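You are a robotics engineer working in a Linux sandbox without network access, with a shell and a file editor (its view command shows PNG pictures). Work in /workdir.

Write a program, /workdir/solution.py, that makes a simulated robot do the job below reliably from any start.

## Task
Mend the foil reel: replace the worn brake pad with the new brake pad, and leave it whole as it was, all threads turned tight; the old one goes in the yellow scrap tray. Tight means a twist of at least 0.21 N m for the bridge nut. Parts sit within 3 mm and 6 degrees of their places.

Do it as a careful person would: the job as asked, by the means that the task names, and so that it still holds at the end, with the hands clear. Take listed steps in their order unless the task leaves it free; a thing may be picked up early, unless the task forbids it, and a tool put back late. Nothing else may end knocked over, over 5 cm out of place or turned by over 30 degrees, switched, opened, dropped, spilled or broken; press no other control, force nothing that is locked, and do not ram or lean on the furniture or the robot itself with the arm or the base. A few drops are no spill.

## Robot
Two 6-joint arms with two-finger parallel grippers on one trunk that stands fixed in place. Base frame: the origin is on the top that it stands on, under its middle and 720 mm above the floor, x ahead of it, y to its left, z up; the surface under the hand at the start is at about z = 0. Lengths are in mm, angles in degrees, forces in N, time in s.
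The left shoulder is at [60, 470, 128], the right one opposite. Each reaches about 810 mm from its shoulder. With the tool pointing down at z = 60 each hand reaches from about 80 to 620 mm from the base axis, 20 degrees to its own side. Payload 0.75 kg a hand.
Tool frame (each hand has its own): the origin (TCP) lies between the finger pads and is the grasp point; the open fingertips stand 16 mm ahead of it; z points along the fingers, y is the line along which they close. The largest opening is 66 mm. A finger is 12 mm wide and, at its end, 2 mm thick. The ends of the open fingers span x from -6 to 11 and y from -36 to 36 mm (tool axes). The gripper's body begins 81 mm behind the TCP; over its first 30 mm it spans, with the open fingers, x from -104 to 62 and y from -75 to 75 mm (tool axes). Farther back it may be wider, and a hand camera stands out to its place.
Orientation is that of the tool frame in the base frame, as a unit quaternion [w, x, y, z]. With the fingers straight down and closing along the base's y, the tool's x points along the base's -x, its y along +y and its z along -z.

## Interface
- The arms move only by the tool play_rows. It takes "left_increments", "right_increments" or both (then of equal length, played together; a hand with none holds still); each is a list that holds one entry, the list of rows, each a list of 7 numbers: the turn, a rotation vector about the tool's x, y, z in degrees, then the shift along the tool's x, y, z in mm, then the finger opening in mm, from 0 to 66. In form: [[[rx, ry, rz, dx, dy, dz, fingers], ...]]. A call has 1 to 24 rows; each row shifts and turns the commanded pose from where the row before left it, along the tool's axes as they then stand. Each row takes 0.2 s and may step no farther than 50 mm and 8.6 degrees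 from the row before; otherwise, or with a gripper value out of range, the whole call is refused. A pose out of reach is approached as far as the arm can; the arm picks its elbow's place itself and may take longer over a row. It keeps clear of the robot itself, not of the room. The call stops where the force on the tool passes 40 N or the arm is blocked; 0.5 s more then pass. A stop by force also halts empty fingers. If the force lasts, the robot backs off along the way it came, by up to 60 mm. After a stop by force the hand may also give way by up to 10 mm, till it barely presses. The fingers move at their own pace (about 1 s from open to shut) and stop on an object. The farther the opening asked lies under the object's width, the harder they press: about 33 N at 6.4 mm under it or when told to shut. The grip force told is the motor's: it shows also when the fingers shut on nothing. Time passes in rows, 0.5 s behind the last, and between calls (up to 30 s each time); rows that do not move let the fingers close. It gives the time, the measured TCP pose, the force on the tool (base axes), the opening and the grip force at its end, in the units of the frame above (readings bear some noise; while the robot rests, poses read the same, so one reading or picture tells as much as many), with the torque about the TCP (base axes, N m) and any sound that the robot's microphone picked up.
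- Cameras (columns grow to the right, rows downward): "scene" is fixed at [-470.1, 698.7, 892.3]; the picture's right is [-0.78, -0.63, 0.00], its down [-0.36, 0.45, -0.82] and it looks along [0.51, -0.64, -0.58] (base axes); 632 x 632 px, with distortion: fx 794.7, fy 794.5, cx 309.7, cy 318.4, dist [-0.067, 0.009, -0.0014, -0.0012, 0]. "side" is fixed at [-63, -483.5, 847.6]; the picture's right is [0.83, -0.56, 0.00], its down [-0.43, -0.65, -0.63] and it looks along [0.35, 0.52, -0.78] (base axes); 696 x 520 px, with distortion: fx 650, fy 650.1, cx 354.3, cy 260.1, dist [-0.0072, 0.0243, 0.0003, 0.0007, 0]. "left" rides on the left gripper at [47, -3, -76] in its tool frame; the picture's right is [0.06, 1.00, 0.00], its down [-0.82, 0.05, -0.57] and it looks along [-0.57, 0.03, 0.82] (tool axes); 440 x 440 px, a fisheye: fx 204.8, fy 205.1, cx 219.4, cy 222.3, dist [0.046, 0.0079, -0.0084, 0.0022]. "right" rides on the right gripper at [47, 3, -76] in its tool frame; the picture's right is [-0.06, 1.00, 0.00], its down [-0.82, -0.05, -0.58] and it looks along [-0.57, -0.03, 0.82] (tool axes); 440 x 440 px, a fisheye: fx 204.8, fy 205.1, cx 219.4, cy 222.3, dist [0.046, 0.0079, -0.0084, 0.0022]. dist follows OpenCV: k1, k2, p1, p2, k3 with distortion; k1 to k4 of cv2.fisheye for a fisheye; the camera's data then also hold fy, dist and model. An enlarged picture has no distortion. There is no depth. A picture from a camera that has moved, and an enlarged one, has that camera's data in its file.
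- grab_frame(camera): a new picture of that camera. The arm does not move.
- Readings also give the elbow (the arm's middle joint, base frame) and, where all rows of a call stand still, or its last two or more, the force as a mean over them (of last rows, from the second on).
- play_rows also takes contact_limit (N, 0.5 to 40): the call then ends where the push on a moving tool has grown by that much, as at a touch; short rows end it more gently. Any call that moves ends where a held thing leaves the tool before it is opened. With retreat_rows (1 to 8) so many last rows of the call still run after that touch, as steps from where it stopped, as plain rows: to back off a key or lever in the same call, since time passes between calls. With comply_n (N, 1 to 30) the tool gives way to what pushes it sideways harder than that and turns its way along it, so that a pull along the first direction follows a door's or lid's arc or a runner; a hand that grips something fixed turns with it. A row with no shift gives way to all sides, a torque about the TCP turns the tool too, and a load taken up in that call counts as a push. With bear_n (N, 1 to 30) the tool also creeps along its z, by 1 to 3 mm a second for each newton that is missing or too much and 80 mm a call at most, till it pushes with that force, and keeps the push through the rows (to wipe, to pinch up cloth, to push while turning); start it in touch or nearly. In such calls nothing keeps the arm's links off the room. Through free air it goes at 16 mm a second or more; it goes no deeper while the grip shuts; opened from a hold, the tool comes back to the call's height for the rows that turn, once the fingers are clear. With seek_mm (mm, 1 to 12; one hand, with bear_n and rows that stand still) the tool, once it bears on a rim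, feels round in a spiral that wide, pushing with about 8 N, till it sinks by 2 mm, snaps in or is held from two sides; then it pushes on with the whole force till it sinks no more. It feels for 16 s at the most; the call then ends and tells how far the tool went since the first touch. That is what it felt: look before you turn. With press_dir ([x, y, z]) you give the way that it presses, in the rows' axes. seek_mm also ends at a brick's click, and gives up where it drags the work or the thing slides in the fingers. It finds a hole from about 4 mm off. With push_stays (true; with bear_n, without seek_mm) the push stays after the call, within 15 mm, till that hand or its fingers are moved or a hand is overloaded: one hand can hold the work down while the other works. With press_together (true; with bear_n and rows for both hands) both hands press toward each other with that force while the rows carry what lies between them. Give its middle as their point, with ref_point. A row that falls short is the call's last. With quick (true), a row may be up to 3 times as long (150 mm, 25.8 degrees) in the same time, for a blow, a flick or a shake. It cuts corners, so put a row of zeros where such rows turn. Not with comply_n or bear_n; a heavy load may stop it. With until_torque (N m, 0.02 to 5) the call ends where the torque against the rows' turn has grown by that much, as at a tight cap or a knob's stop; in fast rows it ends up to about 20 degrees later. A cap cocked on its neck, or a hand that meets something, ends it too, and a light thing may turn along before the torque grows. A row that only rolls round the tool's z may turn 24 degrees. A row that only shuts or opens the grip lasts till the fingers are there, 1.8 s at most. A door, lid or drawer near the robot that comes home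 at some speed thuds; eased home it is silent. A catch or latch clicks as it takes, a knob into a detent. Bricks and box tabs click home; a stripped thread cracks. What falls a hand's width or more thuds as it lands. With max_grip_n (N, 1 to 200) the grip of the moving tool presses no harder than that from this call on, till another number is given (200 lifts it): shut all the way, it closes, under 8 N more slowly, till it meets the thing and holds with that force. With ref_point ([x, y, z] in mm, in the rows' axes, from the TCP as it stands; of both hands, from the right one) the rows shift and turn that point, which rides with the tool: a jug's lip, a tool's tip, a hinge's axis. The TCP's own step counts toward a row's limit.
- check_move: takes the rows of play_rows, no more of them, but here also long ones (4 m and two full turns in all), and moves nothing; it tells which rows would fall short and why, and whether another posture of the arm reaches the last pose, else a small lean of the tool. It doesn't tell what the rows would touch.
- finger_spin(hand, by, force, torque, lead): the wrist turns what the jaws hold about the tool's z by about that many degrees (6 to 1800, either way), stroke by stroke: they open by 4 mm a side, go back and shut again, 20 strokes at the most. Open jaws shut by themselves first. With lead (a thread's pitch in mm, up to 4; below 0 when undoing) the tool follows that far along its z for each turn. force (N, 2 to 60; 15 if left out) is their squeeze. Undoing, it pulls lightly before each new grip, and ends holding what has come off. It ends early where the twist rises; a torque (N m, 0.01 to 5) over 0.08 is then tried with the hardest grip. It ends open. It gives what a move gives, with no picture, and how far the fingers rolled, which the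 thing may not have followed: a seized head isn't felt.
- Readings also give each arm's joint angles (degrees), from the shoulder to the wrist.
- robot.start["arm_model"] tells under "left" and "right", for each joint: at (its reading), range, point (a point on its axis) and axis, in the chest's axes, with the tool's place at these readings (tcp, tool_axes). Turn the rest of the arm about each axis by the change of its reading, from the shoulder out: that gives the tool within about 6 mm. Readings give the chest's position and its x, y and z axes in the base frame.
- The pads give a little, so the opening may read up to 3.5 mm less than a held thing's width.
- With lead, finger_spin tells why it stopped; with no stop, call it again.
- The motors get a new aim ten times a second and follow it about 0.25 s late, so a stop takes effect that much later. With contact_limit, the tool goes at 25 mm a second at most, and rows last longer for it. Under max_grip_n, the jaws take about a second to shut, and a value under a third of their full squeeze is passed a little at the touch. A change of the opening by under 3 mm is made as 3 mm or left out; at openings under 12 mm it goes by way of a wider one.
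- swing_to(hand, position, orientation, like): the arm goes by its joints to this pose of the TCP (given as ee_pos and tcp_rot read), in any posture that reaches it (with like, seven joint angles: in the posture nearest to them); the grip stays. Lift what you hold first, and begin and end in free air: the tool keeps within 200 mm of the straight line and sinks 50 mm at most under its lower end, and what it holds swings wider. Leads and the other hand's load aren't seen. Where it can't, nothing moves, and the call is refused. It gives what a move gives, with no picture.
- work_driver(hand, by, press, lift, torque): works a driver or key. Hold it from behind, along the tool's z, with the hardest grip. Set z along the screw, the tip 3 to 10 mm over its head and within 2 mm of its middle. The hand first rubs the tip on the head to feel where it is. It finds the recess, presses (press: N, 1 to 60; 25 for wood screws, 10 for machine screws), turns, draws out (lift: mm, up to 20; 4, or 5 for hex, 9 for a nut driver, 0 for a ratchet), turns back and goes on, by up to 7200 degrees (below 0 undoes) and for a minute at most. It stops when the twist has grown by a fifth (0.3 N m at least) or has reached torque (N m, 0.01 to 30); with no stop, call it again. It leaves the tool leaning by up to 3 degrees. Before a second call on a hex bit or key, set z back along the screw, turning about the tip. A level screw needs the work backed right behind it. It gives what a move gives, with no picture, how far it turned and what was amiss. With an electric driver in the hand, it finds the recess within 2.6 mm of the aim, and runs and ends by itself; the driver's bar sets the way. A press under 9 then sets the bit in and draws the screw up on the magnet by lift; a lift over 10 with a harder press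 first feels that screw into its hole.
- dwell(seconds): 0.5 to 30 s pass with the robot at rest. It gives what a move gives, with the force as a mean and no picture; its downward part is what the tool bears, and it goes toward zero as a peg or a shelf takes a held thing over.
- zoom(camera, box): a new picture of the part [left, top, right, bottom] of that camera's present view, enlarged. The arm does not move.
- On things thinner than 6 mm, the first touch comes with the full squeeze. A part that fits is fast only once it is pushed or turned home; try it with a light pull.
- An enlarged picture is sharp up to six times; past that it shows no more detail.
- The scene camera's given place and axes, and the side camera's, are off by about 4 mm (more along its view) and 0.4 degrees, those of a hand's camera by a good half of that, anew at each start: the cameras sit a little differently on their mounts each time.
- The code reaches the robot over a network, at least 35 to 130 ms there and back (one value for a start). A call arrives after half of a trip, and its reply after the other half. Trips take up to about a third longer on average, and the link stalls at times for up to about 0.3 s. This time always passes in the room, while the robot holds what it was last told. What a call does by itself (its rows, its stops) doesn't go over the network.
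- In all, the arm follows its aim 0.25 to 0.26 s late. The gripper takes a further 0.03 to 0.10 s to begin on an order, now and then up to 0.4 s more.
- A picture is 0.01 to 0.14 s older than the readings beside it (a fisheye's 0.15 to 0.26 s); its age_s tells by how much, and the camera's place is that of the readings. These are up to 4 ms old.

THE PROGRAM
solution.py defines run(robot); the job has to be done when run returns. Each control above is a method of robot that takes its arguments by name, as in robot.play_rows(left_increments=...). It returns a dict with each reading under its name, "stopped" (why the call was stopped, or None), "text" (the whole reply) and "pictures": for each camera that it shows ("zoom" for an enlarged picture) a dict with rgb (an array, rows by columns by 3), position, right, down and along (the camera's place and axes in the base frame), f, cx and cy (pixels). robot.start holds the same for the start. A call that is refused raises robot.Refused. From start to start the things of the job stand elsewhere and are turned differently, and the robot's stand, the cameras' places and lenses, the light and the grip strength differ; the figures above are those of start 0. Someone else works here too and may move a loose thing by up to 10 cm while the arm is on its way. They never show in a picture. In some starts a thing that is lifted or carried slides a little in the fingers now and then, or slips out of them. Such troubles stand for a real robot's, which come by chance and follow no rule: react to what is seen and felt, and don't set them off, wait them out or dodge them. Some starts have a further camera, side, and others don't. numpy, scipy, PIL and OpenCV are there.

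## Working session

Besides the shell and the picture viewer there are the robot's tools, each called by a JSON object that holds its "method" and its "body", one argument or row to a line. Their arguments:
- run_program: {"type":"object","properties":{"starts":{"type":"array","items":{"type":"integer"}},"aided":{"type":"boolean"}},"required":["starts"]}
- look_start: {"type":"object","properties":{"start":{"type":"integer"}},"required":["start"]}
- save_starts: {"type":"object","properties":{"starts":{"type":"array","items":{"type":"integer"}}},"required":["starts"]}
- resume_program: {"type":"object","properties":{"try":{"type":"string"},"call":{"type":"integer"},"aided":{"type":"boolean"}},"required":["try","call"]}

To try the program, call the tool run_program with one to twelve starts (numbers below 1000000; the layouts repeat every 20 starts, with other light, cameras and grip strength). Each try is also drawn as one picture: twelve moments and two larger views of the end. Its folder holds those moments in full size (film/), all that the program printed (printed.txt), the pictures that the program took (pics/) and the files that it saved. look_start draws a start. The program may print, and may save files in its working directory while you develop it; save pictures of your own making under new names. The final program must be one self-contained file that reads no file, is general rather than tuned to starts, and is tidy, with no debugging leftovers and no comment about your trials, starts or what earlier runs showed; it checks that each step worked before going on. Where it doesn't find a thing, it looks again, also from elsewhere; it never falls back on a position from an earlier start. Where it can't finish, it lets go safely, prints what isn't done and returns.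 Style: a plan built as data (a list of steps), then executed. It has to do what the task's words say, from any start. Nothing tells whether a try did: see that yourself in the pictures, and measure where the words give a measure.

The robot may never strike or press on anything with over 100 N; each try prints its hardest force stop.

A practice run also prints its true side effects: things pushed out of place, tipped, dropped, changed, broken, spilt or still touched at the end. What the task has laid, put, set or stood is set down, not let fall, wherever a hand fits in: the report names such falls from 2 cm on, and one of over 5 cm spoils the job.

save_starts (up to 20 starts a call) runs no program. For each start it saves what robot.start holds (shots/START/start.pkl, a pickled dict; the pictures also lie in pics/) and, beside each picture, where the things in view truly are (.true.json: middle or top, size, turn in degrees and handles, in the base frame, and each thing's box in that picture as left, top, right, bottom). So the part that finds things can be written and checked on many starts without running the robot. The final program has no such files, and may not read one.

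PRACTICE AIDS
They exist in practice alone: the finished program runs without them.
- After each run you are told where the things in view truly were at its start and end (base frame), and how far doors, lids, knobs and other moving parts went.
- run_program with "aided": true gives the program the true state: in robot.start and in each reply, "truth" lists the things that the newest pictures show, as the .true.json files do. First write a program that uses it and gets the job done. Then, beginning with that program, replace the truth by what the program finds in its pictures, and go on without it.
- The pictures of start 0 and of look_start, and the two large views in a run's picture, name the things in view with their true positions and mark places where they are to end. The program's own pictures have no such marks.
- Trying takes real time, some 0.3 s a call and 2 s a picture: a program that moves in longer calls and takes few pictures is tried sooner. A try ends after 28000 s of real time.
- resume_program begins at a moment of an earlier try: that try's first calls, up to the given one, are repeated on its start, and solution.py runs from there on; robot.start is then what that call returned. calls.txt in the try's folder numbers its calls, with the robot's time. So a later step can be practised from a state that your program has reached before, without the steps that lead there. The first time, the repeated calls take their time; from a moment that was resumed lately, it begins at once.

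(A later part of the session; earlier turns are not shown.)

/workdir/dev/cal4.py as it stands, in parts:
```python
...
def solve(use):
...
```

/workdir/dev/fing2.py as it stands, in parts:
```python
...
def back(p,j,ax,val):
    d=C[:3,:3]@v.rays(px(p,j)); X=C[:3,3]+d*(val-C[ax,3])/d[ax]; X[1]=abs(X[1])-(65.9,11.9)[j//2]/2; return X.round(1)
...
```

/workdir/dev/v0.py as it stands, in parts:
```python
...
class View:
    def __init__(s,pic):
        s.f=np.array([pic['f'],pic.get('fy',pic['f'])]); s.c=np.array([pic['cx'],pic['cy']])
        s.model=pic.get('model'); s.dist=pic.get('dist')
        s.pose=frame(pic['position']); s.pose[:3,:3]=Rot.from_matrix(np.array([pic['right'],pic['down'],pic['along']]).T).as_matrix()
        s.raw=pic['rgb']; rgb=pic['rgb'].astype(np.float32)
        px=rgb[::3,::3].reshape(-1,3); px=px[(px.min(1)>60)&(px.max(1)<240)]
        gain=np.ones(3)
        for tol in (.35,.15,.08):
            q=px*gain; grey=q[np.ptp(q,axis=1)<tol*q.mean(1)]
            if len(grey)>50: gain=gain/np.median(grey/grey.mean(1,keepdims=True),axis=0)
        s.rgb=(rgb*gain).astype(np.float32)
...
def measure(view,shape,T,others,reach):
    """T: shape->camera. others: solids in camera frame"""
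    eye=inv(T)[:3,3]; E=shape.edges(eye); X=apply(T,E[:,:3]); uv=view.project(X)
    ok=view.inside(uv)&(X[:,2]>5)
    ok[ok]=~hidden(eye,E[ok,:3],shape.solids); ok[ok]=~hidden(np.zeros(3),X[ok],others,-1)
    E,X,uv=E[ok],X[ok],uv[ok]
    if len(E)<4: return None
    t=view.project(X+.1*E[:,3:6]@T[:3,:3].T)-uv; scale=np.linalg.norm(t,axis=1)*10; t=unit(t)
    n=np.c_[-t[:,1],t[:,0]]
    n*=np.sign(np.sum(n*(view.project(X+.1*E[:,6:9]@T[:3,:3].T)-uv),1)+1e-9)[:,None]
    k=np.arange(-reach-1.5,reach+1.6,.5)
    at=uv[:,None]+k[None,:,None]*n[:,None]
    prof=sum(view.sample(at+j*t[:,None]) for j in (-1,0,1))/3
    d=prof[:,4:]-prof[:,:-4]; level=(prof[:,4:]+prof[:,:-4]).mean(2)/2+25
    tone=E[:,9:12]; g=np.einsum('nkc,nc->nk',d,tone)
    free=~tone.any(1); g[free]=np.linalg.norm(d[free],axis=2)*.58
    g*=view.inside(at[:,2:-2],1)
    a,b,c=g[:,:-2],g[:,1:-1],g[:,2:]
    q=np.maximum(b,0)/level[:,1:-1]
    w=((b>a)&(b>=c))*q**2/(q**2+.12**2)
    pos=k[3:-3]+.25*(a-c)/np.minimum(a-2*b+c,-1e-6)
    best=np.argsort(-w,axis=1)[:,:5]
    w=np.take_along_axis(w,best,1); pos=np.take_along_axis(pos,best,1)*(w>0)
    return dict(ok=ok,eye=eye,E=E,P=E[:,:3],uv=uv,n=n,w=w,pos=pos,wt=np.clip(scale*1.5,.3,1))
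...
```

View /workdir/pics/a.png

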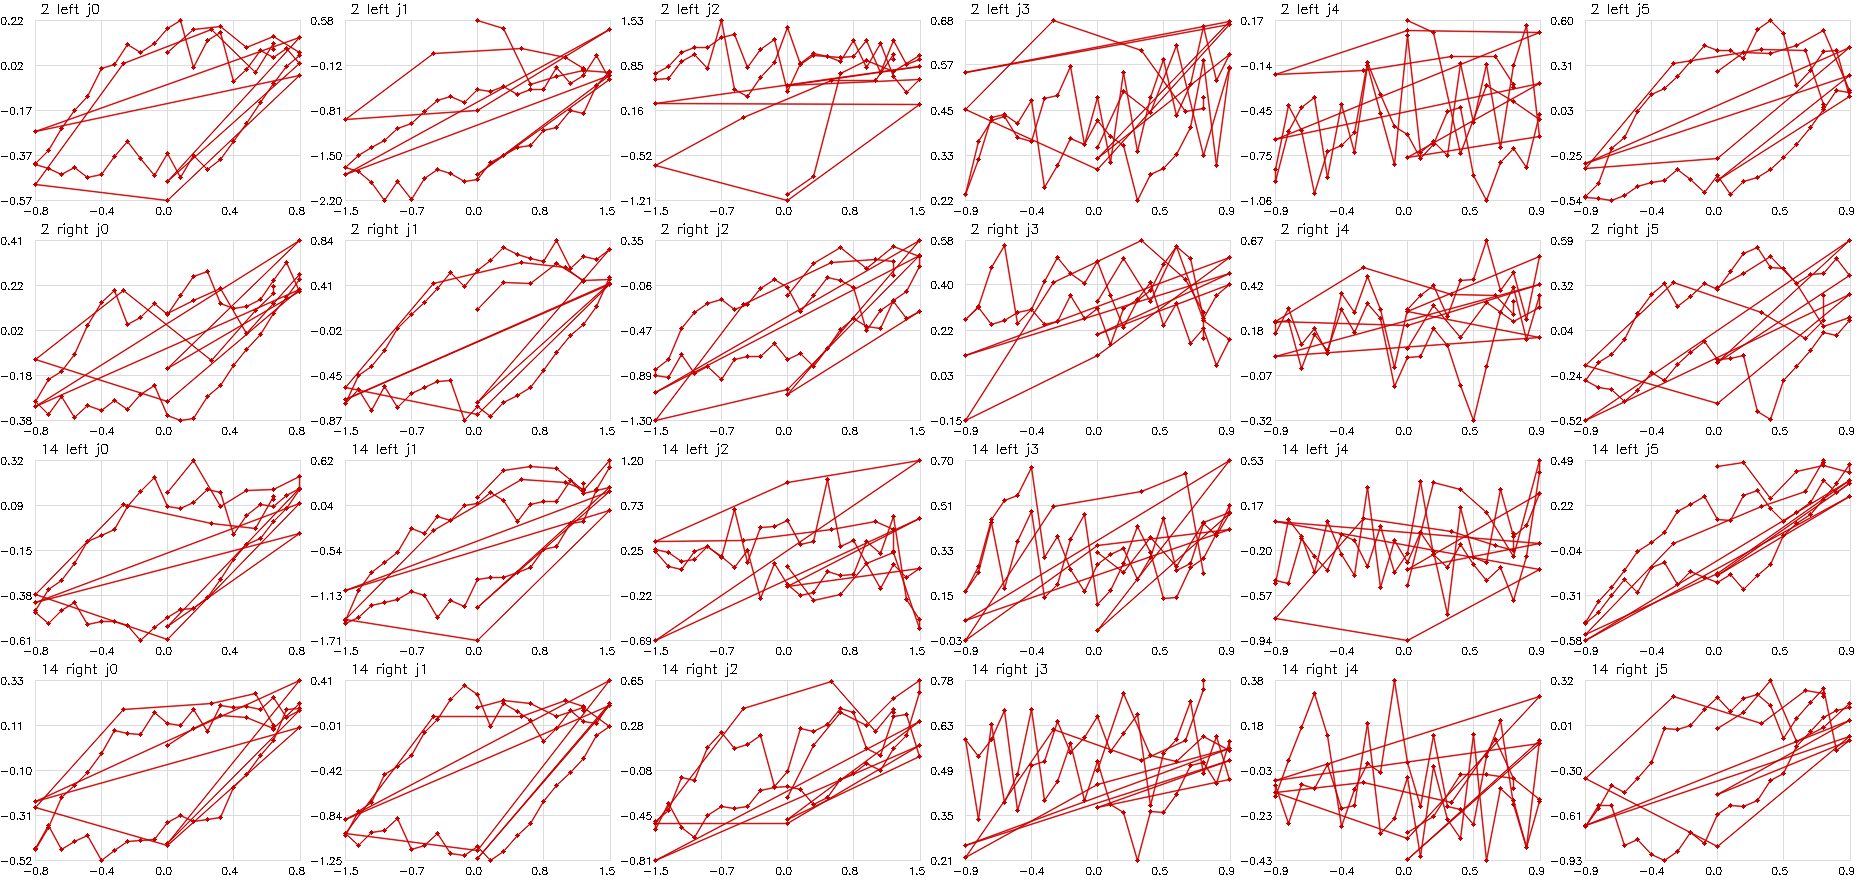

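```bash
mkdir -p /workdir/dev/src; cd /workdir/dev/src; cat > a_geo.py <<'E'
import time

import cv2
import numpy as np
from scipy.spatial import ConvexHull
from scipy.spatial.transform import Rotation


class Trouble(Exception):
    """A step did not work out."""


# ---------------------------------------------------------------- geometry (mm, degrees)

def rot(v):
    return cv2.Rodrigues(np.radians(np.asarray(v, float)))[0]


def rotvec(R):
    return Rotation.from_matrix(R).as_rotvec(degrees=True)


def frame(p=(0, 0, 0), turn=(0, 0, 0)):
    T = np.eye(4)
    T[:3, :3], T[:3, 3] = rot(turn), p
    return T


def twist(v):
    return frame(v[:3], v[3:])


def untwist(T):
    return np.r_[T[:3, 3], rotvec(T[:3, :3])]


def inv(T):
    M = np.eye(4)
    M[:3, :3], M[:3, 3] = T[:3, :3].T, -T[:3, :3].T @ T[:3, 3]
    return M


def apply(T, P):
    return np.asarray(P, float) @ T[:3, :3].T + T[:3, 3]


def unit(v):
    return v / (np.linalg.norm(v, axis=-1, keepdims=True) + 1e-12)


def gap(goal, T):
    """Shift and turn, in the outer axes, that lead from T to goal."""
    return np.r_[goal[:3, 3] - T[:3, 3], rotvec(goal[:3, :3] @ T[:3, :3].T)]


def shifted(T, shift, turn=(0, 0, 0)):
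    M = T.copy()
    M[:3, :3] = rot(turn) @ T[:3, :3]
    M[:3, 3] += shift
    return M


def raised(T, dz):
    return shifted(T, (0, 0, dz))


def between(A, B, step, turn_step):
    """Poses along the straight way from A (left out) to B."""
    d = gap(B, A)
    n = int(max(1, np.ceil(np.linalg.norm(d[:3]) / step), np.ceil(np.linalg.norm(d[3:]) / turn_step)))
    return [shifted(A, d[:3] * k / n, d[3:] * k / n) for k in range(1, n + 1)]


def downward(p, yaw=0, pitch=0):
    """Tool pose with the fingers down, turned about the vertical and leant about the closing line."""
    return frame(p, (0, 0, yaw)) @ np.diag([-1., 1, -1, 1]) @ frame(turn=(0, pitch, 0))


def yaw_of(T):
    return np.degrees(np.arctan2(-T[0, 1], T[1, 1]))


def tilt_of(T):
    return np.degrees(np.arccos(np.clip(T[2, 2], -1, 1)))


def spread(*sigmas):
    return np.diag(np.square(np.array(sigmas, float)))


def carry_over(T):
    """Matrix that takes a small twist in T's own axes to the same motion in the outer axes."""
    A = np.kron(np.eye(2), T[:3, :3])
    A[:3, 3:] = np.radians(np.cross(T[:3, 3], T[:3, :3].T).T)
    return A


def ring(x, y, r, z, n):
    a = (np.arange(n) + .5) * 2 * np.pi / n
    return np.c_[x + r * np.cos(a), y + r * np.sin(a), np.full(n, float(z))]


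# A solid is a convex body, given by the rows (normal, offset) of its bounding planes.

def hull(P):
    return np.unique(ConvexHull(P).equations.round(6), axis=0)


def box(low, high):
    return np.vstack([np.c_[np.eye(3), -np.array(high, float)], np.c_[-np.eye(3), np.array(low, float)]])


def cylinder(x, y, r, z0, z1):
    n = ring(0, 0, 1, 0, 16)
    return np.vstack([np.c_[n, -r - n[:, 0] * x - n[:, 1] * y], [0, 0, 1, -z1], [0, 0, -1, z0]])


def moved(solids, T):
    M = inv(T)
    return [E @ M for E in solids]


def hidden(eye, P, solids, shrink=.5):
    """Which of the points P lie behind a solid, seen from eye."""
    out = np.zeros(len(P), bool)
    for E in solids:
        a, b = E[:, :3] @ eye + E[:, 3] + shrink, (P - eye) @ E[:, :3].T
        t = -a / np.where(np.abs(b) < 1e-9, 1e-9, b)
        out |= np.where(b < 0, t, 0).max(1) < np.minimum(np.where(b >= 0, t, 1).min(1), 1)
    return out


def clearance(P, solids):
    """Least distance of the points P from the solids; below zero inside."""
    return min((P @ E[:, :3].T + E[:, 3]).max(1).min() for E in solids)
E
cat > b_see.py <<'E'


# ---------------------------------------------------------------- pictures and edge fitting

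# What a thing has more of than its surroundings, as weights on red, green and blue.
TONES = {'blue': (-.5, -.5, 1), 'unblue': (.5, .5, -1), 'red': (1, -1, 0), 'warm': (1, 0, -1),
         'green': (-.5, 1, -.5), 'yellow': (.5, .5, -1), 'light': (.33, .34, .33),
         'dark': (-.33, -.34, -.33), 'any': (0, 0, 0)}


class View:
    """A picture with its lens and place, balanced so that grey things are grey."""

    def __init__(self, picture):
        self.f = np.array([picture['f'], picture.get('fy', picture['f'])])
        self.c = np.array([picture['cx'], picture['cy']])
        self.model, self.dist = picture.get('model'), picture.get('dist')
        axes = np.array([picture['right'], picture['down'], picture['along']]).T
        self.pose = frame(picture['position'], rotvec(axes))
        rgb = picture['rgb'].astype(np.float32)
        px = rgb[::3, ::3].reshape(-1, 3)
        px = px[(px.min(1) > 60) & (px.max(1) < 240)]
        gain = np.ones(3)
        for tolerance in (.35, .15, .08):
            q = px * gain
            grey = q[np.ptp(q, axis=1) < tolerance * q.mean(1)]
            if len(grey) > 50:
                gain = gain / np.median(grey / grey.mean(1, keepdims=True), axis=0)
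        self.rgb = (rgb * gain).astype(np.float32)
        self.blinds = []  # solids, in the camera's axes, that hide things

    def project(self, X):
        if self.model == 'fisheye':
            r = np.hypot(X[..., 0], X[..., 1]) + 1e-9
            t, k = np.arctan2(r, X[..., 2]), self.dist
            q = np.minimum(t, 1.5) ** 2
            xy = X[..., :2] * (t * (1 + q * (k[0] + q * (k[1] + q * (k[2] + q * k[3])))) / r)[..., None]
        else:
            xy = X[..., :2] / np.maximum(X[..., 2:], 1e-3)
            if self.model == 'radial':
                k1, k2, p1, p2, k3 = self.dist
                x, y = xy[..., 0], xy[..., 1]
                q = np.minimum(x * x + y * y, 1)
                g = 1 + q * (k1 + q * (k2 + q * k3))
                xy = np.stack([x * g + 2 * p1 * x * y + p2 * (q + 2 * x * x),
                               y * g + p1 * (q + 2 * y * y) + 2 * p2 * x * y], -1)
        return xy * self.f + self.c

    def pixels(self, P):
        return self.project(apply(inv(self.pose), P))

    def inside(self, uv, margin=3):
        h, w = self.rgb.shape[:2]
        ok = (uv > margin).all(-1) & (uv < np.array([w, h]) - 1 - margin).all(-1)
        if self.model == 'fisheye':
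            ok &= np.linalg.norm(uv - self.c, axis=-1) < 1.17 * self.f[0] - margin
        return ok

    def sample(self, uv):
        u = uv.astype(np.float32)
        return cv2.remap(self.rgb, u[..., 0], u[..., 1], cv2.INTER_LINEAR, borderMode=cv2.BORDER_REPLICATE)


class Shape:
    """The edges by which a thing is known, and the solids it is made of."""

    def __init__(self):
        self.marks, self.walls, self.solids = [], [], []

    def add(self, P, along, inward, tone):
        self.marks.append(np.hstack([P] + [np.broadcast_to(v, P.shape) for v in (along, inward, TONES[tone])]))
        return self

    def rim(self, r, z, tone, hole=False, at=(0, 0)):
        P = ring(*at, r, z, int(10 + 2 * r))
        out = unit(P - [*at, z])
        return self.add(P, np.cross([0, 0, 1], out), out if hole else -out, tone)

    def line(self, a, b, inward, tone, step=3):
        a, b = np.array(a, float), np.array(b, float)
        n = max(2, int(np.linalg.norm(b - a) / step))
        return self.add(a + np.outer((np.arange(n) + .5) / n, b - a), unit(b - a), np.array(inward, float), tone)

    def rectangle(self, x0, x1, y, z, tone, step=3, corner=2):
        C = np.array([(x0, -y, z), (x1, -y, z), (x1, y, z), (x0, y, z)], float)
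        for a, b in zip(C, np.roll(C, -1, 0)):
            t = unit(b - a)
            self.line(a + corner * t, b - corner * t, np.cross([0, 0, 1], t), tone, step)
        return self

    def drum(self, r, z0, z1, tone=None, at=(0, 0)):
        self.solids.append(cylinder(*at, r, z0, z1))
        if tone:
            self.walls.append((np.array(at), r, z0, z1, tone))
        return self

    def edges(self, eye):
        """All edge points, with the outlines that the round walls show toward eye."""
        outline = Shape()
        for at, r, z0, z1, tone in self.walls:
            d = eye[:2] - at
            if np.linalg.norm(d) > 1.2 * r:
                for side in (-1, 1):
                    a = np.arctan2(d[1], d[0]) + side * np.arccos(r / np.linalg.norm(d))
                    n = np.array([np.cos(a), np.sin(a), 0])
                    outline.line(r * n + [*at, z0], r * n + [*at, z1], -n, tone)
        return np.vstack(self.marks + outline.marks)


def find_edges(view, shape, T, reach):
    """For each visible edge point of shape (at T in the camera's axes), the likeliest steps across it."""
    eye = inv(T)[:3, 3]
    E = shape.edges(eye)
    X = apply(T, E[:, :3])
    uv = view.project(X)
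    ok = view.inside(uv) & (X[:, 2] > 5)
    ok[ok] = ~hidden(eye, E[ok, :3], shape.solids)
    ok[ok] = ~hidden(np.zeros(3), X[ok], view.blinds, -1)
    E, X, uv = E[ok], X[ok], uv[ok]
    if len(E) < 6:
        return None
    along = view.project(X + .1 * E[:, 3:6] @ T[:3, :3].T) - uv
    weight, along = np.clip(15 * np.linalg.norm(along, axis=1), .3, 1), unit(along)
    normal = np.c_[-along[:, 1], along[:, 0]]
    inward = view.project(X + .1 * E[:, 6:9] @ T[:3, :3].T) - uv
    normal *= np.sign(np.sum(normal * inward, 1) + 1e-9)[:, None]
    k = np.arange(-reach - 1.5, reach + 1.6, .5)
    at = uv[:, None] + k[None, :, None] * normal[:, None]
    profile = sum(view.sample(at + j * along[:, None]) for j in (-1, 0, 1)) / 3
    change, level = profile[:, 4:] - profile[:, :-4], (profile[:, 4:] + profile[:, :-4]).mean(2) / 2 + 25
    step = np.einsum('nkc,nc->nk', change, E[:, 9:])
    free = ~E[:, 9:].any(1)
    step[free] = np.linalg.norm(change[free], axis=2) * .58
    step *= view.inside(at[:, 2:-2], 1)
    a, b, c = step[:, :-2], step[:, 1:-1], step[:, 2:]
    contrast = np.maximum(b, 0) / level[:, 1:-1]
    strength = ((b > a) & (b >= c)) * contrast ** 2 / (contrast ** 2 + .12 ** 2)
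    offset = k[3:-3] + .25 * (a - c) / np.minimum(a - 2 * b + c, -1e-6)
    best = np.argsort(-strength, axis=1)[:, :5]
    strength = np.take_along_axis(strength, best, 1)
    return E[:, :3], uv, normal, weight, strength, np.take_along_axis(offset, best, 1) * (strength > 0)


WIDE, NEAR, FINE = ((30, 16), (16, 7), (7, 2.5), (3, .9)), ((12, 5), (5, 2), (3, .9)), ((5, 2), (3, .9))


class Fit:
    """The pose that lays a shape's edges best on a picture, from a guess and its covariance."""

    def __init__(self, view, shape, guess, doubt, passes=NEAR):
        start = T = inv(view.pose) @ guess
        prior = np.linalg.inv(doubt)
        self.pose, self.knowledge, self.support, self.count = guess, np.zeros((6, 6)), 0., 0
        for reach, width in passes:
            found = find_edges(view, shape, T, reach)
            if found is None:
                return
            P, uv0, normal, weight, strength, offset = found
            for sigma in np.geomspace(width, max(.6, width / 3), 6):
                X = apply(T, P)
                uv = view.project(X)
                G = np.stack([np.sum((view.project(X + .01 * a) - uv) * normal, 1) * 100 for a in T[:3, :3].T], 1)
                J = np.c_[G, np.radians(np.cross(P, G))]
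                miss = offset - np.sum((uv - uv0) * normal, 1)[:, None]
                match = strength * np.exp(-.5 * (miss / sigma) ** 2)
                match /= match.sum(1, keepdims=True) + .15
                w = weight / (3 * sigma ** 2)
                H = (J.T * (match.sum(1) * w)) @ J
                pull = J.T @ ((match * miss).sum(1) * w) - prior @ untwist(inv(start) @ T)
                T = T @ twist(np.linalg.solve(H + prior, pull))
        self.pose, self.knowledge, self.count = view.pose @ T, H, len(P)
        self.support = np.average(match.sum(1), weights=weight)
        self.points, self.matches = P, match.sum(1)
E
cat > c_models.py <<'E'


# ---------------------------------------------------------------- the hand and the things

MOUNTS = {'left': twist([46.891, -2.791, -75.288, -28.084, -26.437, 83.679]),
          'right': twist([46.853, 2.216, -75.648, -26.884, -28.538, 90.251])}
FULL_OPEN = 66


def finger_edges(opening):
    shape = Shape()
    A, B, inner, outer = np.array([[8.6, .13, 16.55], [-1.4, -.08, 15.95], [-24.6, 6.5, -48.4], [15.1, 19.1, -19.4]])
    for side in (-1, 1):
        def on(p):
            return p * [1, side, 1] + [0, side * opening / 2, 0]
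        shape.line(on(.85 * A + .15 * B), on(.85 * B + .15 * A), (0, side, 0), 'dark', 1)
        shape.line(on(.97 * B + .03 * inner), on(inner), (0, side, 0), 'dark', 2)
        shape.line(on(.97 * A + .03 * outer + [0, .5, 0]), on(.8 * outer + .2 * A), (-1, 0, 0), 'dark', 2)
    return shape


BLADE = np.array([[8.6, 0, 16.5], [-1.4, 0, 16], [8.6, 1.5, 16.5], [-1.4, 1.5, 16], [-28, 7.5, -56], [-28, 27.5, -56],
                  [19, 6, -38], [19, 27.5, -38], [19, 7.5, -70], [19, 27.5, -70], [-20, 8, -70], [-20, 27.5, -70]])
KNUCKLE = np.array([[x, y, z] for y in (7, 27.5) for x, z in ((18, -36), (26, -42), (28, -50), (24, -57), (10, -50))])


def finger_solids(opening):
    return [hull(P * [1, side, 1] + [0, side * opening / 2, 0]) for side in (-1, 1) for P in (BLADE, KNUCKLE)] + [
        box((-25, -75, -100), (22, 75, -71))]


def stand_shape():
    """What stays of the reel when all loose parts are off: plate, label, bolts, rollers, posts, spindle."""
    shape = Shape().rectangle(-50.3, 50.3, 108.5, 7.5, 'blue').rectangle(-46.3, -32.7, 26.4, 8, 'light', 2.5, 1)
    shape.solids.append(box((-50.3, -108.5, -1), (50.3, 108.5, 7.5)))
    for side in (-1, 1):
        for x in (-39.3, 39.3):
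            shape.rim(5.4, 10, 'unblue', at=(x, side * 97.4))
        shape.drum(6.8, 30, 83.6, 'light', (37.9, side * 66.1)).rim(6.8, 83.6, 'light', at=(37.9, side * 66.1))
        shape.drum(7, 10, 112, 'any', (0, side * 80))
    return shape.drum(23, 7, 18)


def whole_reel():
    shape = stand_shape()
    for side in (-1, 1):
        at = (0, side * 80)
        shape.drum(13.5, 122, 135, at=at).rim(13.5, 135, 'dark', at=at).rim(13.5, 122, 'dark', at=at)
    shape.rectangle(-15, 15, 95, 122, 'any', 4).rim(5.7, 122, 'light', True)
    shape.solids.append(box((-15, -95, 112), (15, 95, 122)))
    return shape.drum(27, 32, 82).drum(29, 27, 32).drum(29, 82, 86).rim(29.4, 85.2, 'red')
E
cat > d_arm.py <<'E'


# ---------------------------------------------------------------- an arm that learns its own errors

class Chain:
    """Kinematics of one arm by its joint readings."""

    def __init__(self, model, chest):
        self.used = [i for i, axis in enumerate(model['axis']) if np.linalg.norm(axis) > .5]
        self.q0 = np.array(model['at'])[self.used]
        self.limits = np.array(model['range'])[self.used]
        self.axes = unit(np.array(model['axis'])[self.used]) @ chest[:3, :3].T
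        self.points = apply(chest, np.array(model['point'])[self.used])
        self.tool = chest @ frame(model['tcp'], rotvec(np.array(model['tool_axes']).T))

    def forward(self, q):
        """The tool's pose, its Jacobian and a point on each joint's axis."""
        T, M, axes, points = np.eye(4), np.eye(4), np.empty((6, 3)), np.empty((6, 3))
        for j, (axis, point) in enumerate(zip(self.axes, self.points)):
            axes[j], points[j] = T[:3, :3] @ axis, T[:3, :3] @ point + T[:3, 3]
            M[:3, :3] = rot(axis * (q[j] - self.q0[j]))
            M[:3, 3] = point - M[:3, :3] @ point
            T = T @ M
        T = T @ self.tool
        return T, np.vstack([np.radians(np.cross(axes, T[:3, 3] - points)).T, axes.T]), points

    def inverse(self, goal, q):
        """Joint angles near q that give the pose, or None."""
        for _ in range(25):
            T, J, _ = self.forward(q)
            miss = gap(goal, T)
            if np.abs(miss).max() < .005:
                return q
            d = np.linalg.solve(J.T @ J + 1e-4 * np.eye(6), J.T @ miss)
            q = q + d * min(1, 25 / np.abs(d).max())
        return None


class Arm:
    """Poses are true ones. The errors of the readings are learnt from pictures of the reel:
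    an offset for each joint, a misplaced foot, and a rest at the tool that fades as the arm moves on."""

    SLACK = np.array([.55, 1.25, .7, .1, .15, .8])    # how far a joint's aim turns back before the joint follows
    TRIFLE = np.array([.07, .08, .15, 0, 0, .2])      # joint errors not worth turning back for
    REST = spread(.6, .6, .6, .2, .2, .2)

    def __init__(self, robot, side):
        self.robot, self.side, self.sign = robot, side, 1 if side == 'left' else -1
        start = robot.start
        chest = frame(start['chest position'], rotvec(np.array(start['chest axes']).T))
        self.chain = Chain(start['arm_model'][side], chest)
        self.mount = MOUNTS[side]
        self.errors = np.zeros(18)
        self.doubt = spread(1.5, 1, 1.5, 3.5, 3.5, 3.5, 6, 6, 3, 1, .5, .5, .6, .6, .6, .2, .2, .2)
        self.grip, self.q = FULL_OPEN, None
        self.read(start)
        self.aim, self.play = self.q.copy(), self.SLACK / 2

    # -- where the arm is

    def read(self, reply):
        self.reply = reply
        w, x, y, z = reply[self.side + '_tcp_rot']
        told = frame(reply[self.side + '_ee_pos'], Rotation.from_quat([x, y, z, w]).as_rotvec(degrees=True))
        self.opening = reply[self.side + '_opening']
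        self.take_place(told, np.array(reply[self.side + '_joint angles'])[self.chain.used])

    def take_place(self, told, near):
        q = self.chain.inverse(told, near)
        q = near if q is None else q
        if self.q is not None:
            way = gap(told, self.chain.forward(self.q)[0])
            keep = np.exp(-np.linalg.norm(way[:3]) / 150 - np.linalg.norm(way[3:]) / 60)
            fade = np.r_[np.ones(12), np.full(6, keep)]
            self.errors, self.doubt = self.errors * fade, self.doubt * np.outer(fade, fade)
            self.doubt[12:, 12:] += (1 - keep ** 2) * self.REST
        self.q = q

    def pose_at(self, q):
        return twist(self.errors[6:12]) @ self.chain.forward(q + self.errors[:6])[0] @ twist(self.errors[12:])

    @property
    def pose(self):
        return self.pose_at(self.q)

    def joints_for(self, goal, near):
        """The readings at which the tool truly stands at goal, or None if it can't."""
        q = self.chain.inverse(inv(twist(self.errors[6:12])) @ goal @ inv(twist(self.errors[12:])),
                               near + self.errors[:6])
        if q is None:
            return None
        q = q - self.errors[:6]
        low, high = self.chain.limits.T
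        return q if (q > low + [3, 3, 12, 3, 3, 3]).all() and (q < high - 3).all() else None

    # -- looking

    def look(self):
        time.sleep(.25)  # the picture is older than the readings
        view = View(self.robot.grab_frame(camera=self.side)['pictures'][self.side])
        self.take_place(view.pose @ inv(MOUNTS[self.side]), self.q)
        view.pose = self.pose @ self.mount
        view.blinds = moved(finger_solids(self.opening), inv(self.mount))
        return view

    def find_mount(self, view):
        """The camera's place on the hand, from the fingers in its picture."""
        view.pose, view.blinds = MOUNTS[self.side], []
        to_tool = carry_over(view.pose)
        fit = Fit(view, finger_edges(self.opening), np.eye(4), to_tool @ spread(2.5, 2.5, 2.5, .2, .2, .2) @ to_tool.T,
                  ((16, 8), (8, 3), (3, .9)))
        return inv(fit.pose) @ view.pose, fit.support

    def sensitivity(self, place):
        """How a thing that truly stands at place seems to move, in its own axes, with each error."""
        T, J, _ = self.chain.forward(self.q + self.errors[:6])
        about_tool = carry_over(frame(T[:3, 3])) @ J
        return -carry_over(inv(place)) @ np.hstack([about_tool, np.eye(6), carry_over(T)])

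    def learn(self, view, shape, place, passes):
        """Fit a shape whose place is known, and learn from where it seems to be."""
        A = self.sensitivity(place)
        on_camera = carry_over(inv(place) @ view.pose)
        doubt = A @ self.doubt @ A.T + on_camera @ spread(.15, .15, .25, .05, .05, .05) @ on_camera.T
        fit = Fit(view, shape, place, doubt, passes)
        if fit.support > .35 and fit.count > 30:
            gain = self.doubt @ A.T @ np.linalg.inv(doubt)
            self.errors = self.errors + gain @ untwist(inv(place) @ fit.pose)
            self.doubt = self.doubt - gain @ (doubt - np.linalg.inv(np.linalg.inv(doubt) + fit.knowledge)) @ gain.T
            fit.seen = inv(view.pose) @ fit.pose
            view.pose = self.pose @ self.mount
        return fit

    # -- moving

    def rows_to(self, aims):
        rows, T = [], self.chain.forward(self.aim)[0]
        for aim in aims:
            for step in between(T, self.chain.forward(aim)[0], 45, 8):
                d = untwist(inv(T) @ step)
                rows.append([*map(float, d[3:]), *map(float, d[:3]), float(self.grip)])
                T = step
        return rows

    def run_joints(self, path, check=False, **options):
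        """Lead the joints through the angles in path, taking up their slack at each turning back."""
        aims, aim, play, q, before = [], self.aim, self.play, self.q, self.q
        for goal in path:
            d = goal - q
            wanted = np.where(d > 1e-3, self.SLACK, np.where(d < -1e-3, 0, play))
            aim, play, q = aim + d + wanted - play, wanted, goal
            aims.append(aim)
        rows = self.rows_to(aims)
        for i in range(0, len(rows), 24):
            part = {self.side + '_increments': [rows[i:i + 24]]}
            if check and 'short' in self.robot.check_move(**part)['text']:
                self.lose_aim()
                raise Trouble(f'the {self.side} arm has no free way')
            self.read(self.robot.play_rows(**part, **options))
            if self.reply['stopped'] or 'short' in self.reply['text']:
                self.lose_aim()
                return False
        self.play = np.clip(self.play + aim - self.aim - (self.q - before), 0, self.SLACK)
        self.aim = aim
        return True

    def lose_aim(self):
        self.aim, self.play = self.q.copy(), self.SLACK / 2

    def joint_path(self, goals, step, turn_step, start=None):
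        path, q = [], self.q if start is None else start
        T = self.pose_at(q)
        for goal in goals:
            for pose in between(T, goal, step, turn_step):
                q = self.joints_for(pose, q)
                if q is None:
                    return None
                path.append(q)
            T = goal
        return path

    def move(self, *goals, step=30, turn_step=7, **options):
        path = self.joint_path(goals, step, turn_step)
        if path is None:
            raise Trouble(f'the {self.side} arm cannot reach {goals[-1][:3, 3].round()}')
        return self.run_joints(path, **options)

    def settle(self, goal, tolerance=.6, tries=8):
        """Nudge the tool till it rests at goal; gives the miss that is left."""
        weights = np.array([1, 1, .5, 1, 1, 1])
        for attempt in range(tries + 1):
            miss = gap(goal, self.pose) * weights
            size = max(np.linalg.norm(miss[:3]), np.linalg.norm(miss[3:]) * .8)
            if size < tolerance or attempt == tries:
                return size
            J = self.chain.forward(self.q + self.errors[:6])[1] * weights[:, None]
            d = np.linalg.solve(J.T @ J + .05 * np.eye(6), J.T @ miss)
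            free = (np.abs(d) > self.TRIFLE) | (np.where(d > 0, self.SLACK - self.play, self.play) < .15)
            J = J * free
            self.run_joints([self.q + .9 * np.linalg.solve(J.T @ J + .05 * np.eye(6), J.T @ miss)])

    def set_grip(self, opening, **options):
        self.grip, before = opening, self.q
        self.read(self.robot.play_rows(**{self.side + '_increments': [[[0, 0, 0, 0, 0, 0, float(opening)]]]}, **options))
        self.play = np.clip(self.play - (self.q - before), 0, self.SLACK)
E
cd /workdir; cat > dev/build.py <<'E'
import glob,sys
src=''.join(open(f).read() for f in sorted(glob.glob('/workdir/dev/src/*.py')))
open('/workdir/dev/lib.py','w').write(src)
E
cat > dev/h.py <<'E'
# development harness: call counting, logging, checkpoints
import sys,pickle,os,time,json
import numpy as np,cv2
np.set_printoptions(precision=2,suppress=True,linewidth=200)
class Tap:
    def __init__(s,robot,n=0): s._r=robot; s.n=n; s.start=robot.start; s.Refused=robot.Refused; s.pic=None; s.truth=robot.start.get('truth'); s.f=open('tap.txt','w')
    def __getattr__(s,k):
        if k.startswith('_'): raise AttributeError(k)
        def call(**a):
            try: r=getattr(s._r,k)(**a)
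            except s._r.Refused as e:
                s.n+=1; s.f.write(f'== {s.n} {k} REFUSED {e}\n'); raise
            s.n+=1
            s.f.write(f'== {s.n} {k} { {x:(y if not x.endswith("increments") else len(y[0])) for x,y in a.items()} } stopped={r["stopped"]}\n{r["text"]}\n'); s.f.flush()
            if r.get('truth'): s.truth=r['truth']
            if r.get('pictures'): s.pic=list(r['pictures'].values())[0]
            return r
        return call
class P(pickle.Pickler):
    def persistent_id(s,o): return 'robot' if isinstance(o,Tap) else None
def save(tap,name,obj):
    with open(f'ck_{name}.pkl','wb') as f: P(f).dump((tap.n,obj))
    print('CHECKPOINT',name,'call',tap.n)
def load(tap,path):
    class U(pickle.Unpickler):
        def persistent_load(s,i): return tap
    n,obj=U(open(path,'rb')).load()
    if tap is not None: tap.n=n
    return obj
def draw(view,fits,k=2,raw=None):
    from lib import apply
    im=cv2.resize(np.clip(view.rgb,0,255).astype(np.uint8),None,fx=k,fy=k,interpolation=cv2.INTER_CUBIC)
    for f in fits:
        if f is None or not f.count: continue
        uv=view.project(apply(f.seen,f.points)) if hasattr(f,'seen') else view.pixels(apply(f.pose,f.points))
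        for u,p in zip(uv,f.matches):
            cv2.circle(im,tuple(int(x) for x in ((u+.5)*k-.5)*8),6,(0,255,0) if p>.5 else (255,0,255),-1,cv2.LINE_AA,3)
    return im
def montage(ims,cols,name):
    ims=list(ims); H=max(i.shape[0] for i in ims); W=max(i.shape[1] for i in ims)
    ims=[cv2.copyMakeBorder(i,0,H-i.shape[0],0,W-i.shape[1],0) for i in ims]
    while len(ims)%cols: ims.append(np.zeros_like(ims[0]))
    cv2.imwrite(name,np.vstack([np.hstack(ims[i:i+cols]) for i in range(0,len(ims),cols)])[:,:,::-1])
def brief(r,h):
    return f"t={r['time_s']} stop={r['stopped']} F={r[h+'_force']} T={r[h+'_ft_torque']} open={r[h+'_opening']} gf={r[h+'_gripper_force']} q={r[h+'_joint angles']} "+' | '.join(l for l in r['text'].split('\n') if not l.startswith(('left_','right_','time_s','chest')) and 'joints allow' not in l)
E
python dev/build.py
cat > solution.py <<'E'
import sys; sys.path.insert(0,'/workdir/dev')
from lib import *; from h import *
def run(robot):
    robot=Tap(robot)
    c=[t for t in robot.truth if t['name']=='bridge bar'][0]['centre']; W=frame([c[0],c[1],0])
    A={h:Arm(robot,h) for h in ('left','right')}; S=whole_reel(); ims=[]
    for a in A.values():
        p=a.pose[:3,3]; a.move(downward([230,a.sign*max(300,abs(p[1])),p[2]]),downward([200,a.sign*330,200],a.sign*-30),check=True)
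        a.mount,sup=a.find_mount(a.look()); print('mount',untwist(inv(MOUNTS[a.side])@a.mount),sup)
    for a in A.values():
        s=a.sign
        for i,(p,yaw) in enumerate((((0,130,200),0),((-20,90,180),-40),((0,80,165),20))):
            a.move(downward(W[:3,3]+np.array(p)*[1,s,1],s*yaw),check=True); v=a.look(); T=a.pose
            f=a.learn(v,S,W,WIDE if i==0 else NEAR); print(a.side,f.support.round(2),f.count,gap(a.pose,T),a.errors[:12]); ims.append(draw(v,[f],1))
        G=downward(W[:3,3]+[0,s*80,160],0); a.move(G); n=robot.n; print('settle',a.settle(G),robot.n-n)
        v=a.look(); T=a.pose; f=a.learn(v,S,W,FINE); print(f.support,gap(a.pose,T)); ims.append(draw(v,[f],1))
        if a.side=='left': a.move(downward([200,a.sign*330,200],a.sign*-30))
    save(robot,'cal',(A,W))
    a=A['right']; G=downward(W[:3,3]+[0,-80,140.5],0); a.set_grip(44); n=robot.n; a.settle(raised(G,18)); a.move(G,step=6); print('down',gap(G,a.pose),a.settle(G),robot.n-n)
    v=a.look(); T=a.pose; f=a.learn(v,S,W,FINE); print(f.support,gap(a.pose,T)); ims.append(draw(v,[f],1)); a.settle(G)
    save(robot,'atnut',(A,W))
    montage(ims,4,'m.png')
    for i in range(3):
        r=robot.finger_spin(hand='right',by=-1080,force=20,torque=.6,lead=-1.25); a.read(r); print(brief(r,'right')); print(gap(a.pose,G)); a.look()
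        print([ (t['name'],t['centre'],t['yaw']) for t in robot.truth if 'nut' in t['name']])
        if a.opening<30: break
E
```

```text
(no output)
```

{"method": "run_program", "body": {
  "starts": [7,2],
  "aided": true
}}

```text
start 7: the program crashed; ended at 28 s after 30 calls; force stops 0; side effects: none; picture: runs/008_start7/film.png
truly, at the start (base frame, mm): new brake pad middle [262.0, 179.0, 5.0], turned -129.0 degrees; reel hub middle [180.0, 50.0, 54.0], turned -90.0 degrees; narrow foil roll middle [180.0, 50.0, 57.0], turned -90.0 degrees; reel flange middle [180.0, 50.0, 89.0], turned -90.0 degrees; brake spring middle [180.0, 50.0, 104.0], turned -90.0 degrees; bridge bar middle [180.0, 50.0, 117.0], turned -90.0 degrees; bridge nut middle [180.0, 130.0, 129.0], turned -90.0 degrees; bridge nut middle [180.0, -30.0, 129.0], turned -90.0 degrees; worn brake pad middle [180.0, 50.0, 23.0], turned -90.0 degrees; yellow scrap tray top [123.0, -201.0, 4.0], turned -68.0 degrees; leaflet middle [438.0, -7.0, 133.0], turned -89.0 degrees; yellow scrap tray middle [123.0, -201.0, 14.0], turned -68.0 degrees
truly, at the end (base frame, mm): new brake pad middle [262.0, 179.0, 5.0], turned -129.0 degrees; reel hub middle [180.0, 50.0, 54.0], turned -90.0 degrees; narrow foil roll middle [180.0, 50.0, 57.0], turned -90.0 degrees; reel flange middle [180.0, 50.0, 89.0], turned -90.0 degrees; brake spring middle [180.0, 50.0, 104.0], turned -90.0 degrees; bridge bar middle [180.0, 50.0, 117.0], turned -90.0 degrees; bridge nut middle [180.0, 130.0, 129.0], turned -90.0 degrees; bridge nut middle [180.0, -30.0, 129.0], turned -90.0 degrees; worn brake pad middle [180.0, 50.0, 23.0], turned -90.0 degrees; yellow scrap tray top [123.0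, -201.0, 4.0], turned -68.0 degrees; yellow scrap tray middle [123.0, -201.0, 14.0], turned -68.0 degrees; leaflet middle [438.0, -7.0, 133.0], turned -89.0 degrees
mount [ 0.34  1.83 -2.91 -0.09  0.1   0.1 ] 0.8381775004313338
mount [-0.03 -1.32  2.28 -0.09  0.03  0.2 ] 0.8578605530629345
left 0.69 598 [  0.68 -12.4    1.97  -1.03  -4.76  -0.89] [ 1.7   0.09 -0.07 -3.69 -2.85  1.3  -4.92 -2.81 -0.38  0.31 -0.3   0.07]
left 0.71 372 [-0.33 -0.6   0.03 -0.09 -0.03  0.15] [ 1.81  0.21 -0.35 -3.79 -2.61  1.5  -5.28 -3.06 -0.54  0.16 -0.23  0.08]
left 0.72 508 [-0.28  0.58 -0.25 -0.09  0.02 -0.09] [ 1.82  0.21 -0.23 -3.79 -2.94  1.43 -5.73 -1.94 -0.18  0.3  -0.17  0.11]
settle 1.0229226024136815 8
0.7303276170538279 [-0.07 -0.08 -0.33  0.01 -0.04  0.02]
right 0.69 554 [ 5.48 -6.2   0.39 -2.33  1.09  1.98] [-0.72  0.08 -0.08  0.24  2.17 -2.62  2.97  0.52  0.35 -0.32  0.13  0.09]
Traceback (most recent call last):
  File "solution.py", line 13, in run
    a.move(downward(W[:3,3]+np.array(p)*[1,s,1],s*yaw),check=True); v=a.look(); T=a.pose
    ~~~~~~^^^^^^^^^^^^^^^^^^^^^^^^^^^^^^^^^^^^^^^^^^^^^^^^^^^^^^^^
  File "/workdir/dev/lib.py", line 545, in move
    return self.run_joints(path, **options)
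           ~~~~~~~~~~~~~~~^^^^^^^^^^^^^^^^^
  File "/workdir/dev/lib.py", line 517, in run_joints
    raise Trouble(f'the {self.side} arm has no free way')
lib.Trouble: the right arm has no free way

start 2: the program crashed; ended at 7 s after 7 calls; force stops 0; side effects: none; picture: runs/008_start2/film.png
truly, at the start (base frame, mm): new brake pad middle [170.0, 214.0, 5.0], turned 61.0 degrees; reel hub middle [130.0, 0.0, 54.0], turned -90.0 degrees; narrow foil roll middle [130.0, 0.0, 57.0], turned -90.0 degrees; reel flange middle [130.0, 0.0, 89.0], turned -90.0 degrees; brake spring middle [130.0, 0.0, 104.0], turned -90.0 degrees; bridge bar middle [130.0, 0.0, 117.0], turned -90.0 degrees; bridge nut middle [130.0, 80.0, 129.0], turned -90.0 degrees; bridge nut middle [130.0, -80.0, 129.0], turned -90.0 degrees; worn brake pad middle [130.0, 0.0, 23.0], turned -90.0 degrees; yellow scrap tray top [122.0, -198.0, 4.0], turned -162.0 degrees; leaflet middle [397.0, -55.0, 133.0], turned -90.0 degrees; yellow scrap tray middle [122.0, -198.0, 14.0], turned -162.0 degrees
truly, at the end (base frame, mm): new brake pad middle [170.0, 214.0, 5.0], turned 61.0 degrees; reel hub middle [130.0, 0.0, 54.0], turned -90.0 degrees; narrow foil roll middle [130.0, 0.0, 57.0], turned -90.0 degrees; reel flange middle [130.0, 0.0, 89.0], turned -90.0 degrees; bridge bar middle [130.0, 0.0, 117.0], turned -90.0 degrees; bridge nut middle [130.0, 80.0, 129.0], turned -90.0 degrees; bridge nut middle [130.0, -80.0, 129.0], turned -90.0 degrees; worn brake pad middle [130.0, 0.0, 23.0], turned -90.0 degrees; yellow scrap tray top [122.0, -198.0, 4.0], turned -162.0 degrees; yellow scrap tray middle [122.0, -198.0, 14.0], turned -162.0 degrees; leaflet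 middle [397.0, -55.0, 133.0], turned -90.0 degrees
mount [ 1.69 -0.1   1.63 -0.11  0.09 -0.2 ] 0.8395503732291274
mount [ 0.27 -0.87 -0.7  -0.09 -0.05  0.06] 0.8605056904832562
Traceback (most recent call last):
  File "solution.py", line 13, in run
    a.move(downward(W[:3,3]+np.array(p)*[1,s,1],s*yaw),check=True); v=a.look(); T=a.pose
    ~~~~~~^^^^^^^^^^^^^^^^^^^^^^^^^^^^^^^^^^^^^^^^^^^^^^^^^^^^^^^^
  File "/workdir/dev/lib.py", line 545, in move
    return self.run_joints(path, **options)
           ~~~~~~~~~~~~~~~^^^^^^^^^^^^^^^^^
  File "/workdir/dev/lib.py", line 517, in run_joints
    raise Trouble(f'the {self.side} arm has no free way')
lib.Trouble: the left arm has no free way
```

```bash
cd /workdir; tail -n 3 runs/008_start7/tap.txt; tail -n 3 runs/008_start2/tap.txt; sed -n 1,30p runs/008_start7/tap.txt
```

```text
taken
== 30 check_move {'right_increments': 6} stopped=None
right hand would fall short: row 5, 6 (row 5: the arm would meet the robot's body; short by 7.0 mm and 5.0 degrees; no clear posture reaches the last pose from here; it does with the tool turned by [-9.0, 12.0, 1.0] degrees about the base axes)
taken
== 7 check_move {'left_increments': 8} stopped=None
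left hand would fall short: row 8 (row 8: the arm would meet the robot's body; short by 25.0 mm and 4.0 degrees; no clear posture reaches the last pose from here; it does with the tool turned by [-11.0, 11.0, 0.0] degrees about the base axes)
== 1 check_move {'left_increments': 8} stopped=None
every row is in reach
== 2 play_rows {'left_increments': 8} stopped=None
time_s: 2.4
left_ee_pos: [198.5, 328.5, 201.4]
left_tcp_rot: [0.004, 0.258, 0.966, -0.005]
left_force: [3.9, -3.0, 2.0]
left_ft_torque: [0.04, 0.08, 0.12]
left_opening: 66.0
left_gripper_force: 0.0
left_joint angles: [45.3, -31.1, 0.0, 123.9, 0.2, 86.6, 15.3]
left_elbow: [-13.1, 544.0, 415.9]
right_ee_pos: [280.6, -65.0, 287.9]
right_tcp_rot: [-0.006, -0.004, 1.0, -0.01]
right_force: [-2.2, -3.4, -2.8]
right_ft_torque: [-0.06, -0.02, 0.01]
right_opening: 66.0
right_gripper_force: 0.1
right_joint angles: [61.4, 27.5, 0.0, 38.7, 0.1, 115.2, 60.9]
right_elbow: [152.1, -301.9, 367.1]
left joints allow a turn about the tool's z of: [190.0, -160.0]
chest position: [0.1, 0.0, 128.1]
chest axes: [[1.0, 0.0, 0.0], [0.0, 1.0, 0.0], [0.0, 0.0, 1.0]]
== 3 grab_frame {'camera': 'left'} stopped=None
taken
== 4 check_move {'right_increments': 14} stopped=None
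every row is in reach
== 5 play_rows {'right_increments': 14} stopped=None
time_s: 6.3
left_ee_pos: [198.3, 329.1, 200.4]
```

```bash
cd /workdir; cat > solution.py <<'E'
import sys,re; sys.path.insert(0,'/workdir/dev')
from lib import *; from h import *
def run(robot):
    robot=Tap(robot)
    A={h:Arm(robot,h) for h in ('left','right')}; out=[]
    for a in A.values():
        p=a.pose[:3,3]; a.move(downward([230,a.sign*max(300,abs(p[1])),p[2]]),downward([260,a.sign*400,200]))
    a=A['left']; f=open('map.txt','w')
    for y in (210,130,80,50,0,-30):
        for z in (35,100,140,175,210):
            line=[]
            for yaw in (-135,-90,-45,0,45,90,135):
                T=a.chain.forward(a.aim)[0]; rows=[]
                for G in (downward([260,300,200],yaw/2),downward([230,y+60,z],yaw),downward([230,y,z],yaw),downward([-20,y,z],yaw)):
                    d=untwist(inv(T)@G); rows.append([*map(float,d[3:]),*map(float,d[:3]),66]); T=G
                t=robot.check_move(left_increments=[rows])['text']; out.append((y,z,yaw,t))
                m=re.search(r'row (\d+): ([^;]*); short by ([\d.]+)',t)
                line.append('  ok ' if not m else f"{float(m[3])-20:4.0f}{'b' if 'body' in m[2] else '?'}" if m[1]=='4' else f" r{m[1]}{m[2][8:10]}")
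            f.write(f'{y:4} {z:4} '+' '.join(line)+'\n'); f.flush()
    pickle.dump(out,open('map.pkl','wb'))
E
```

```text
(no output)
```

{"method": "run_program", "body": {
  "starts": [2]
}}

```text
start 2: the program ran to its end; ended at 26 s after 212 calls; force stops 0; side effects: none; picture: runs/009_start2/film.png
truly, at the start (base frame, mm): new brake pad middle [170.0, 214.0, 5.0], turned 61.0 degrees; reel hub middle [130.0, 0.0, 54.0], turned -90.0 degrees; narrow foil roll middle [130.0, 0.0, 57.0], turned -90.0 degrees; reel flange middle [130.0, 0.0, 89.0], turned -90.0 degrees; brake spring middle [130.0, 0.0, 104.0], turned -90.0 degrees; bridge bar middle [130.0, 0.0, 117.0], turned -90.0 degrees; bridge nut middle [130.0, 80.0, 129.0], turned -90.0 degrees; bridge nut middle [130.0, -80.0, 129.0], turned -90.0 degrees; worn brake pad middle [130.0, 0.0, 23.0], turned -90.0 degrees; yellow scrap tray top [122.0, -198.0, 4.0], turned -162.0 degrees; leaflet middle [397.0, -55.0, 133.0], turned -90.0 degrees; yellow scrap tray middle [122.0, -198.0, 14.0], turned -162.0 degrees
truly, at the end (base frame, mm): new brake pad middle [170.0, 214.0, 5.0], turned 61.0 degrees; reel hub middle [130.0, 0.0, 54.0], turned -90.0 degrees; narrow foil roll middle [130.0, 0.0, 57.0], turned -90.0 degrees; reel flange middle [130.0, 0.0, 89.0], turned -90.0 degrees; brake spring middle [130.0, 0.0, 104.0], turned -90.0 degrees; bridge bar middle [130.0, 0.0, 117.0], turned -90.0 degrees; bridge nut middle [130.0, 80.0, 129.0], turned -90.0 degrees; bridge nut middle [130.0, -80.0, 129.0], turned -90.0 degrees; worn brake pad middle [130.0, 0.0, 23.0], turned -90.0 degrees; yellow scrap tray top [122.0, -198.0, 4.0], turned -162.0 degrees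; yellow scrap tray middle [122.0, -198.0, 14.0], turned -162.0 degrees; leaflet middle [397.0, -55.0, 133.0], turned -90.0 degrees
```

```bash
cd /workdir; cat runs/009_start2/map.txt; grep -A1 check_move runs/009_start2/tap.txt | grep short | sed -n '60,66p'
```

```text
 210   35  120b  123b  121b  122b  121b  123b  r2at
 210  100  120b  124b  122b  121b  122b  124b  r2at
 210  140  122b  124b  122b  121b  122b  124b  r2at
 210  175  122b  124b  122b  123b  122b  124b  r2at
 210  210  122b  124b  123b  123b  123b  124b  r2at
 130   35  139b  142b  140b  140b  140b  142b  r2at
 130  100  139b  142b  140b  140b  140b  142b  r2at
 130  140  139b  142b  140b  140b  140b  142b  r2at
 130  175  141b  143b  141b  141b  141b  143b  r2at
 130  210  141b  143b  141b  141b  141b  143b  r2at
  80   35  152b  153b  152b  151b  152b  153b  r2at
  80  100  152b  153b  152b  152b  152b  153b  r2at
  80  140  153b  154b  152b  152b  152b  154b  r2at
  80  175  153b  154b  153b  152b  153b  154b  r2at
  80  210  153b  154b  153b  152b  153b  154b  r2at
  50   35  158b  160b  158b  159b  158b  160b  r2at
  50  100  159b  161b  160b  159b  159b  161b  r2at
  50  140  159b  161b  160b  160b  160b  161b  r2at
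  50  175  159b  161b  160b  160b  160b  161b  r2at
  50  210  161b  162b  160b  160b  160b  161b  r2at
   0   35  171b  171b  170b  170b  170b  171b  r2at
   0  100  171b  172b  171b  171b  171b  172b  r2at
   0  140  171b  172b  172b  172b  172b  172b  r2at
   0  175  172b  172b  172b  172b  172b  172b  r2at
   0  210  172b  174b  172b  172b  172b  172b  r2at
 -30   35  177b  180b  176b  176b  176b  180b  r2at
 -30  100  178b  179b  178b  177b  178b  179b  r2at
 -30  140  178b  179b  178b  179b  178b  179b  r2at
 -30  175  178b  180b  178b  179b  178b  180b  r2at
 -30  210  180b  180b  179b  179b  179b  180b  r2at
left hand would fall short: row 4 (row 4: the arm would meet the robot's body; short by 161.0 mm and 0.0 degrees; no clear posture reaches the last pose from here)
left hand would fall short: row 4 (row 4: the arm would meet the robot's body; short by 161.0 mm and 0.0 degrees; no clear posture reaches the last pose from here)
left hand would fall short: row 4 (row 4: the arm would meet the robot's body; short by 163.0 mm and 0.0 degrees; no clear posture reaches the last pose from here)
left hand would fall short: row 2, 3, 4 (row 2: joint 6 at its end (1 is at the shoulder); short by 26.0 mm and 14.0 degrees; no clear posture reaches the last pose from here)
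left hand would fall short: row 4 (row 4: the arm would meet the robot's body; short by 161.0 mm and 0.0 degrees; no clear posture reaches the last pose from here)
left hand would fall short: row 4 (row 4: the arm would meet the robot's body; short by 163.0 mm and 0.0 degrees; no clear posture reaches the last pose from here)
left hand would fall short: row 4 (row 4: the arm would meet the robot's body; short by 161.0 mm and 0.0 degrees; no clear posture reaches the last pose from here)
```

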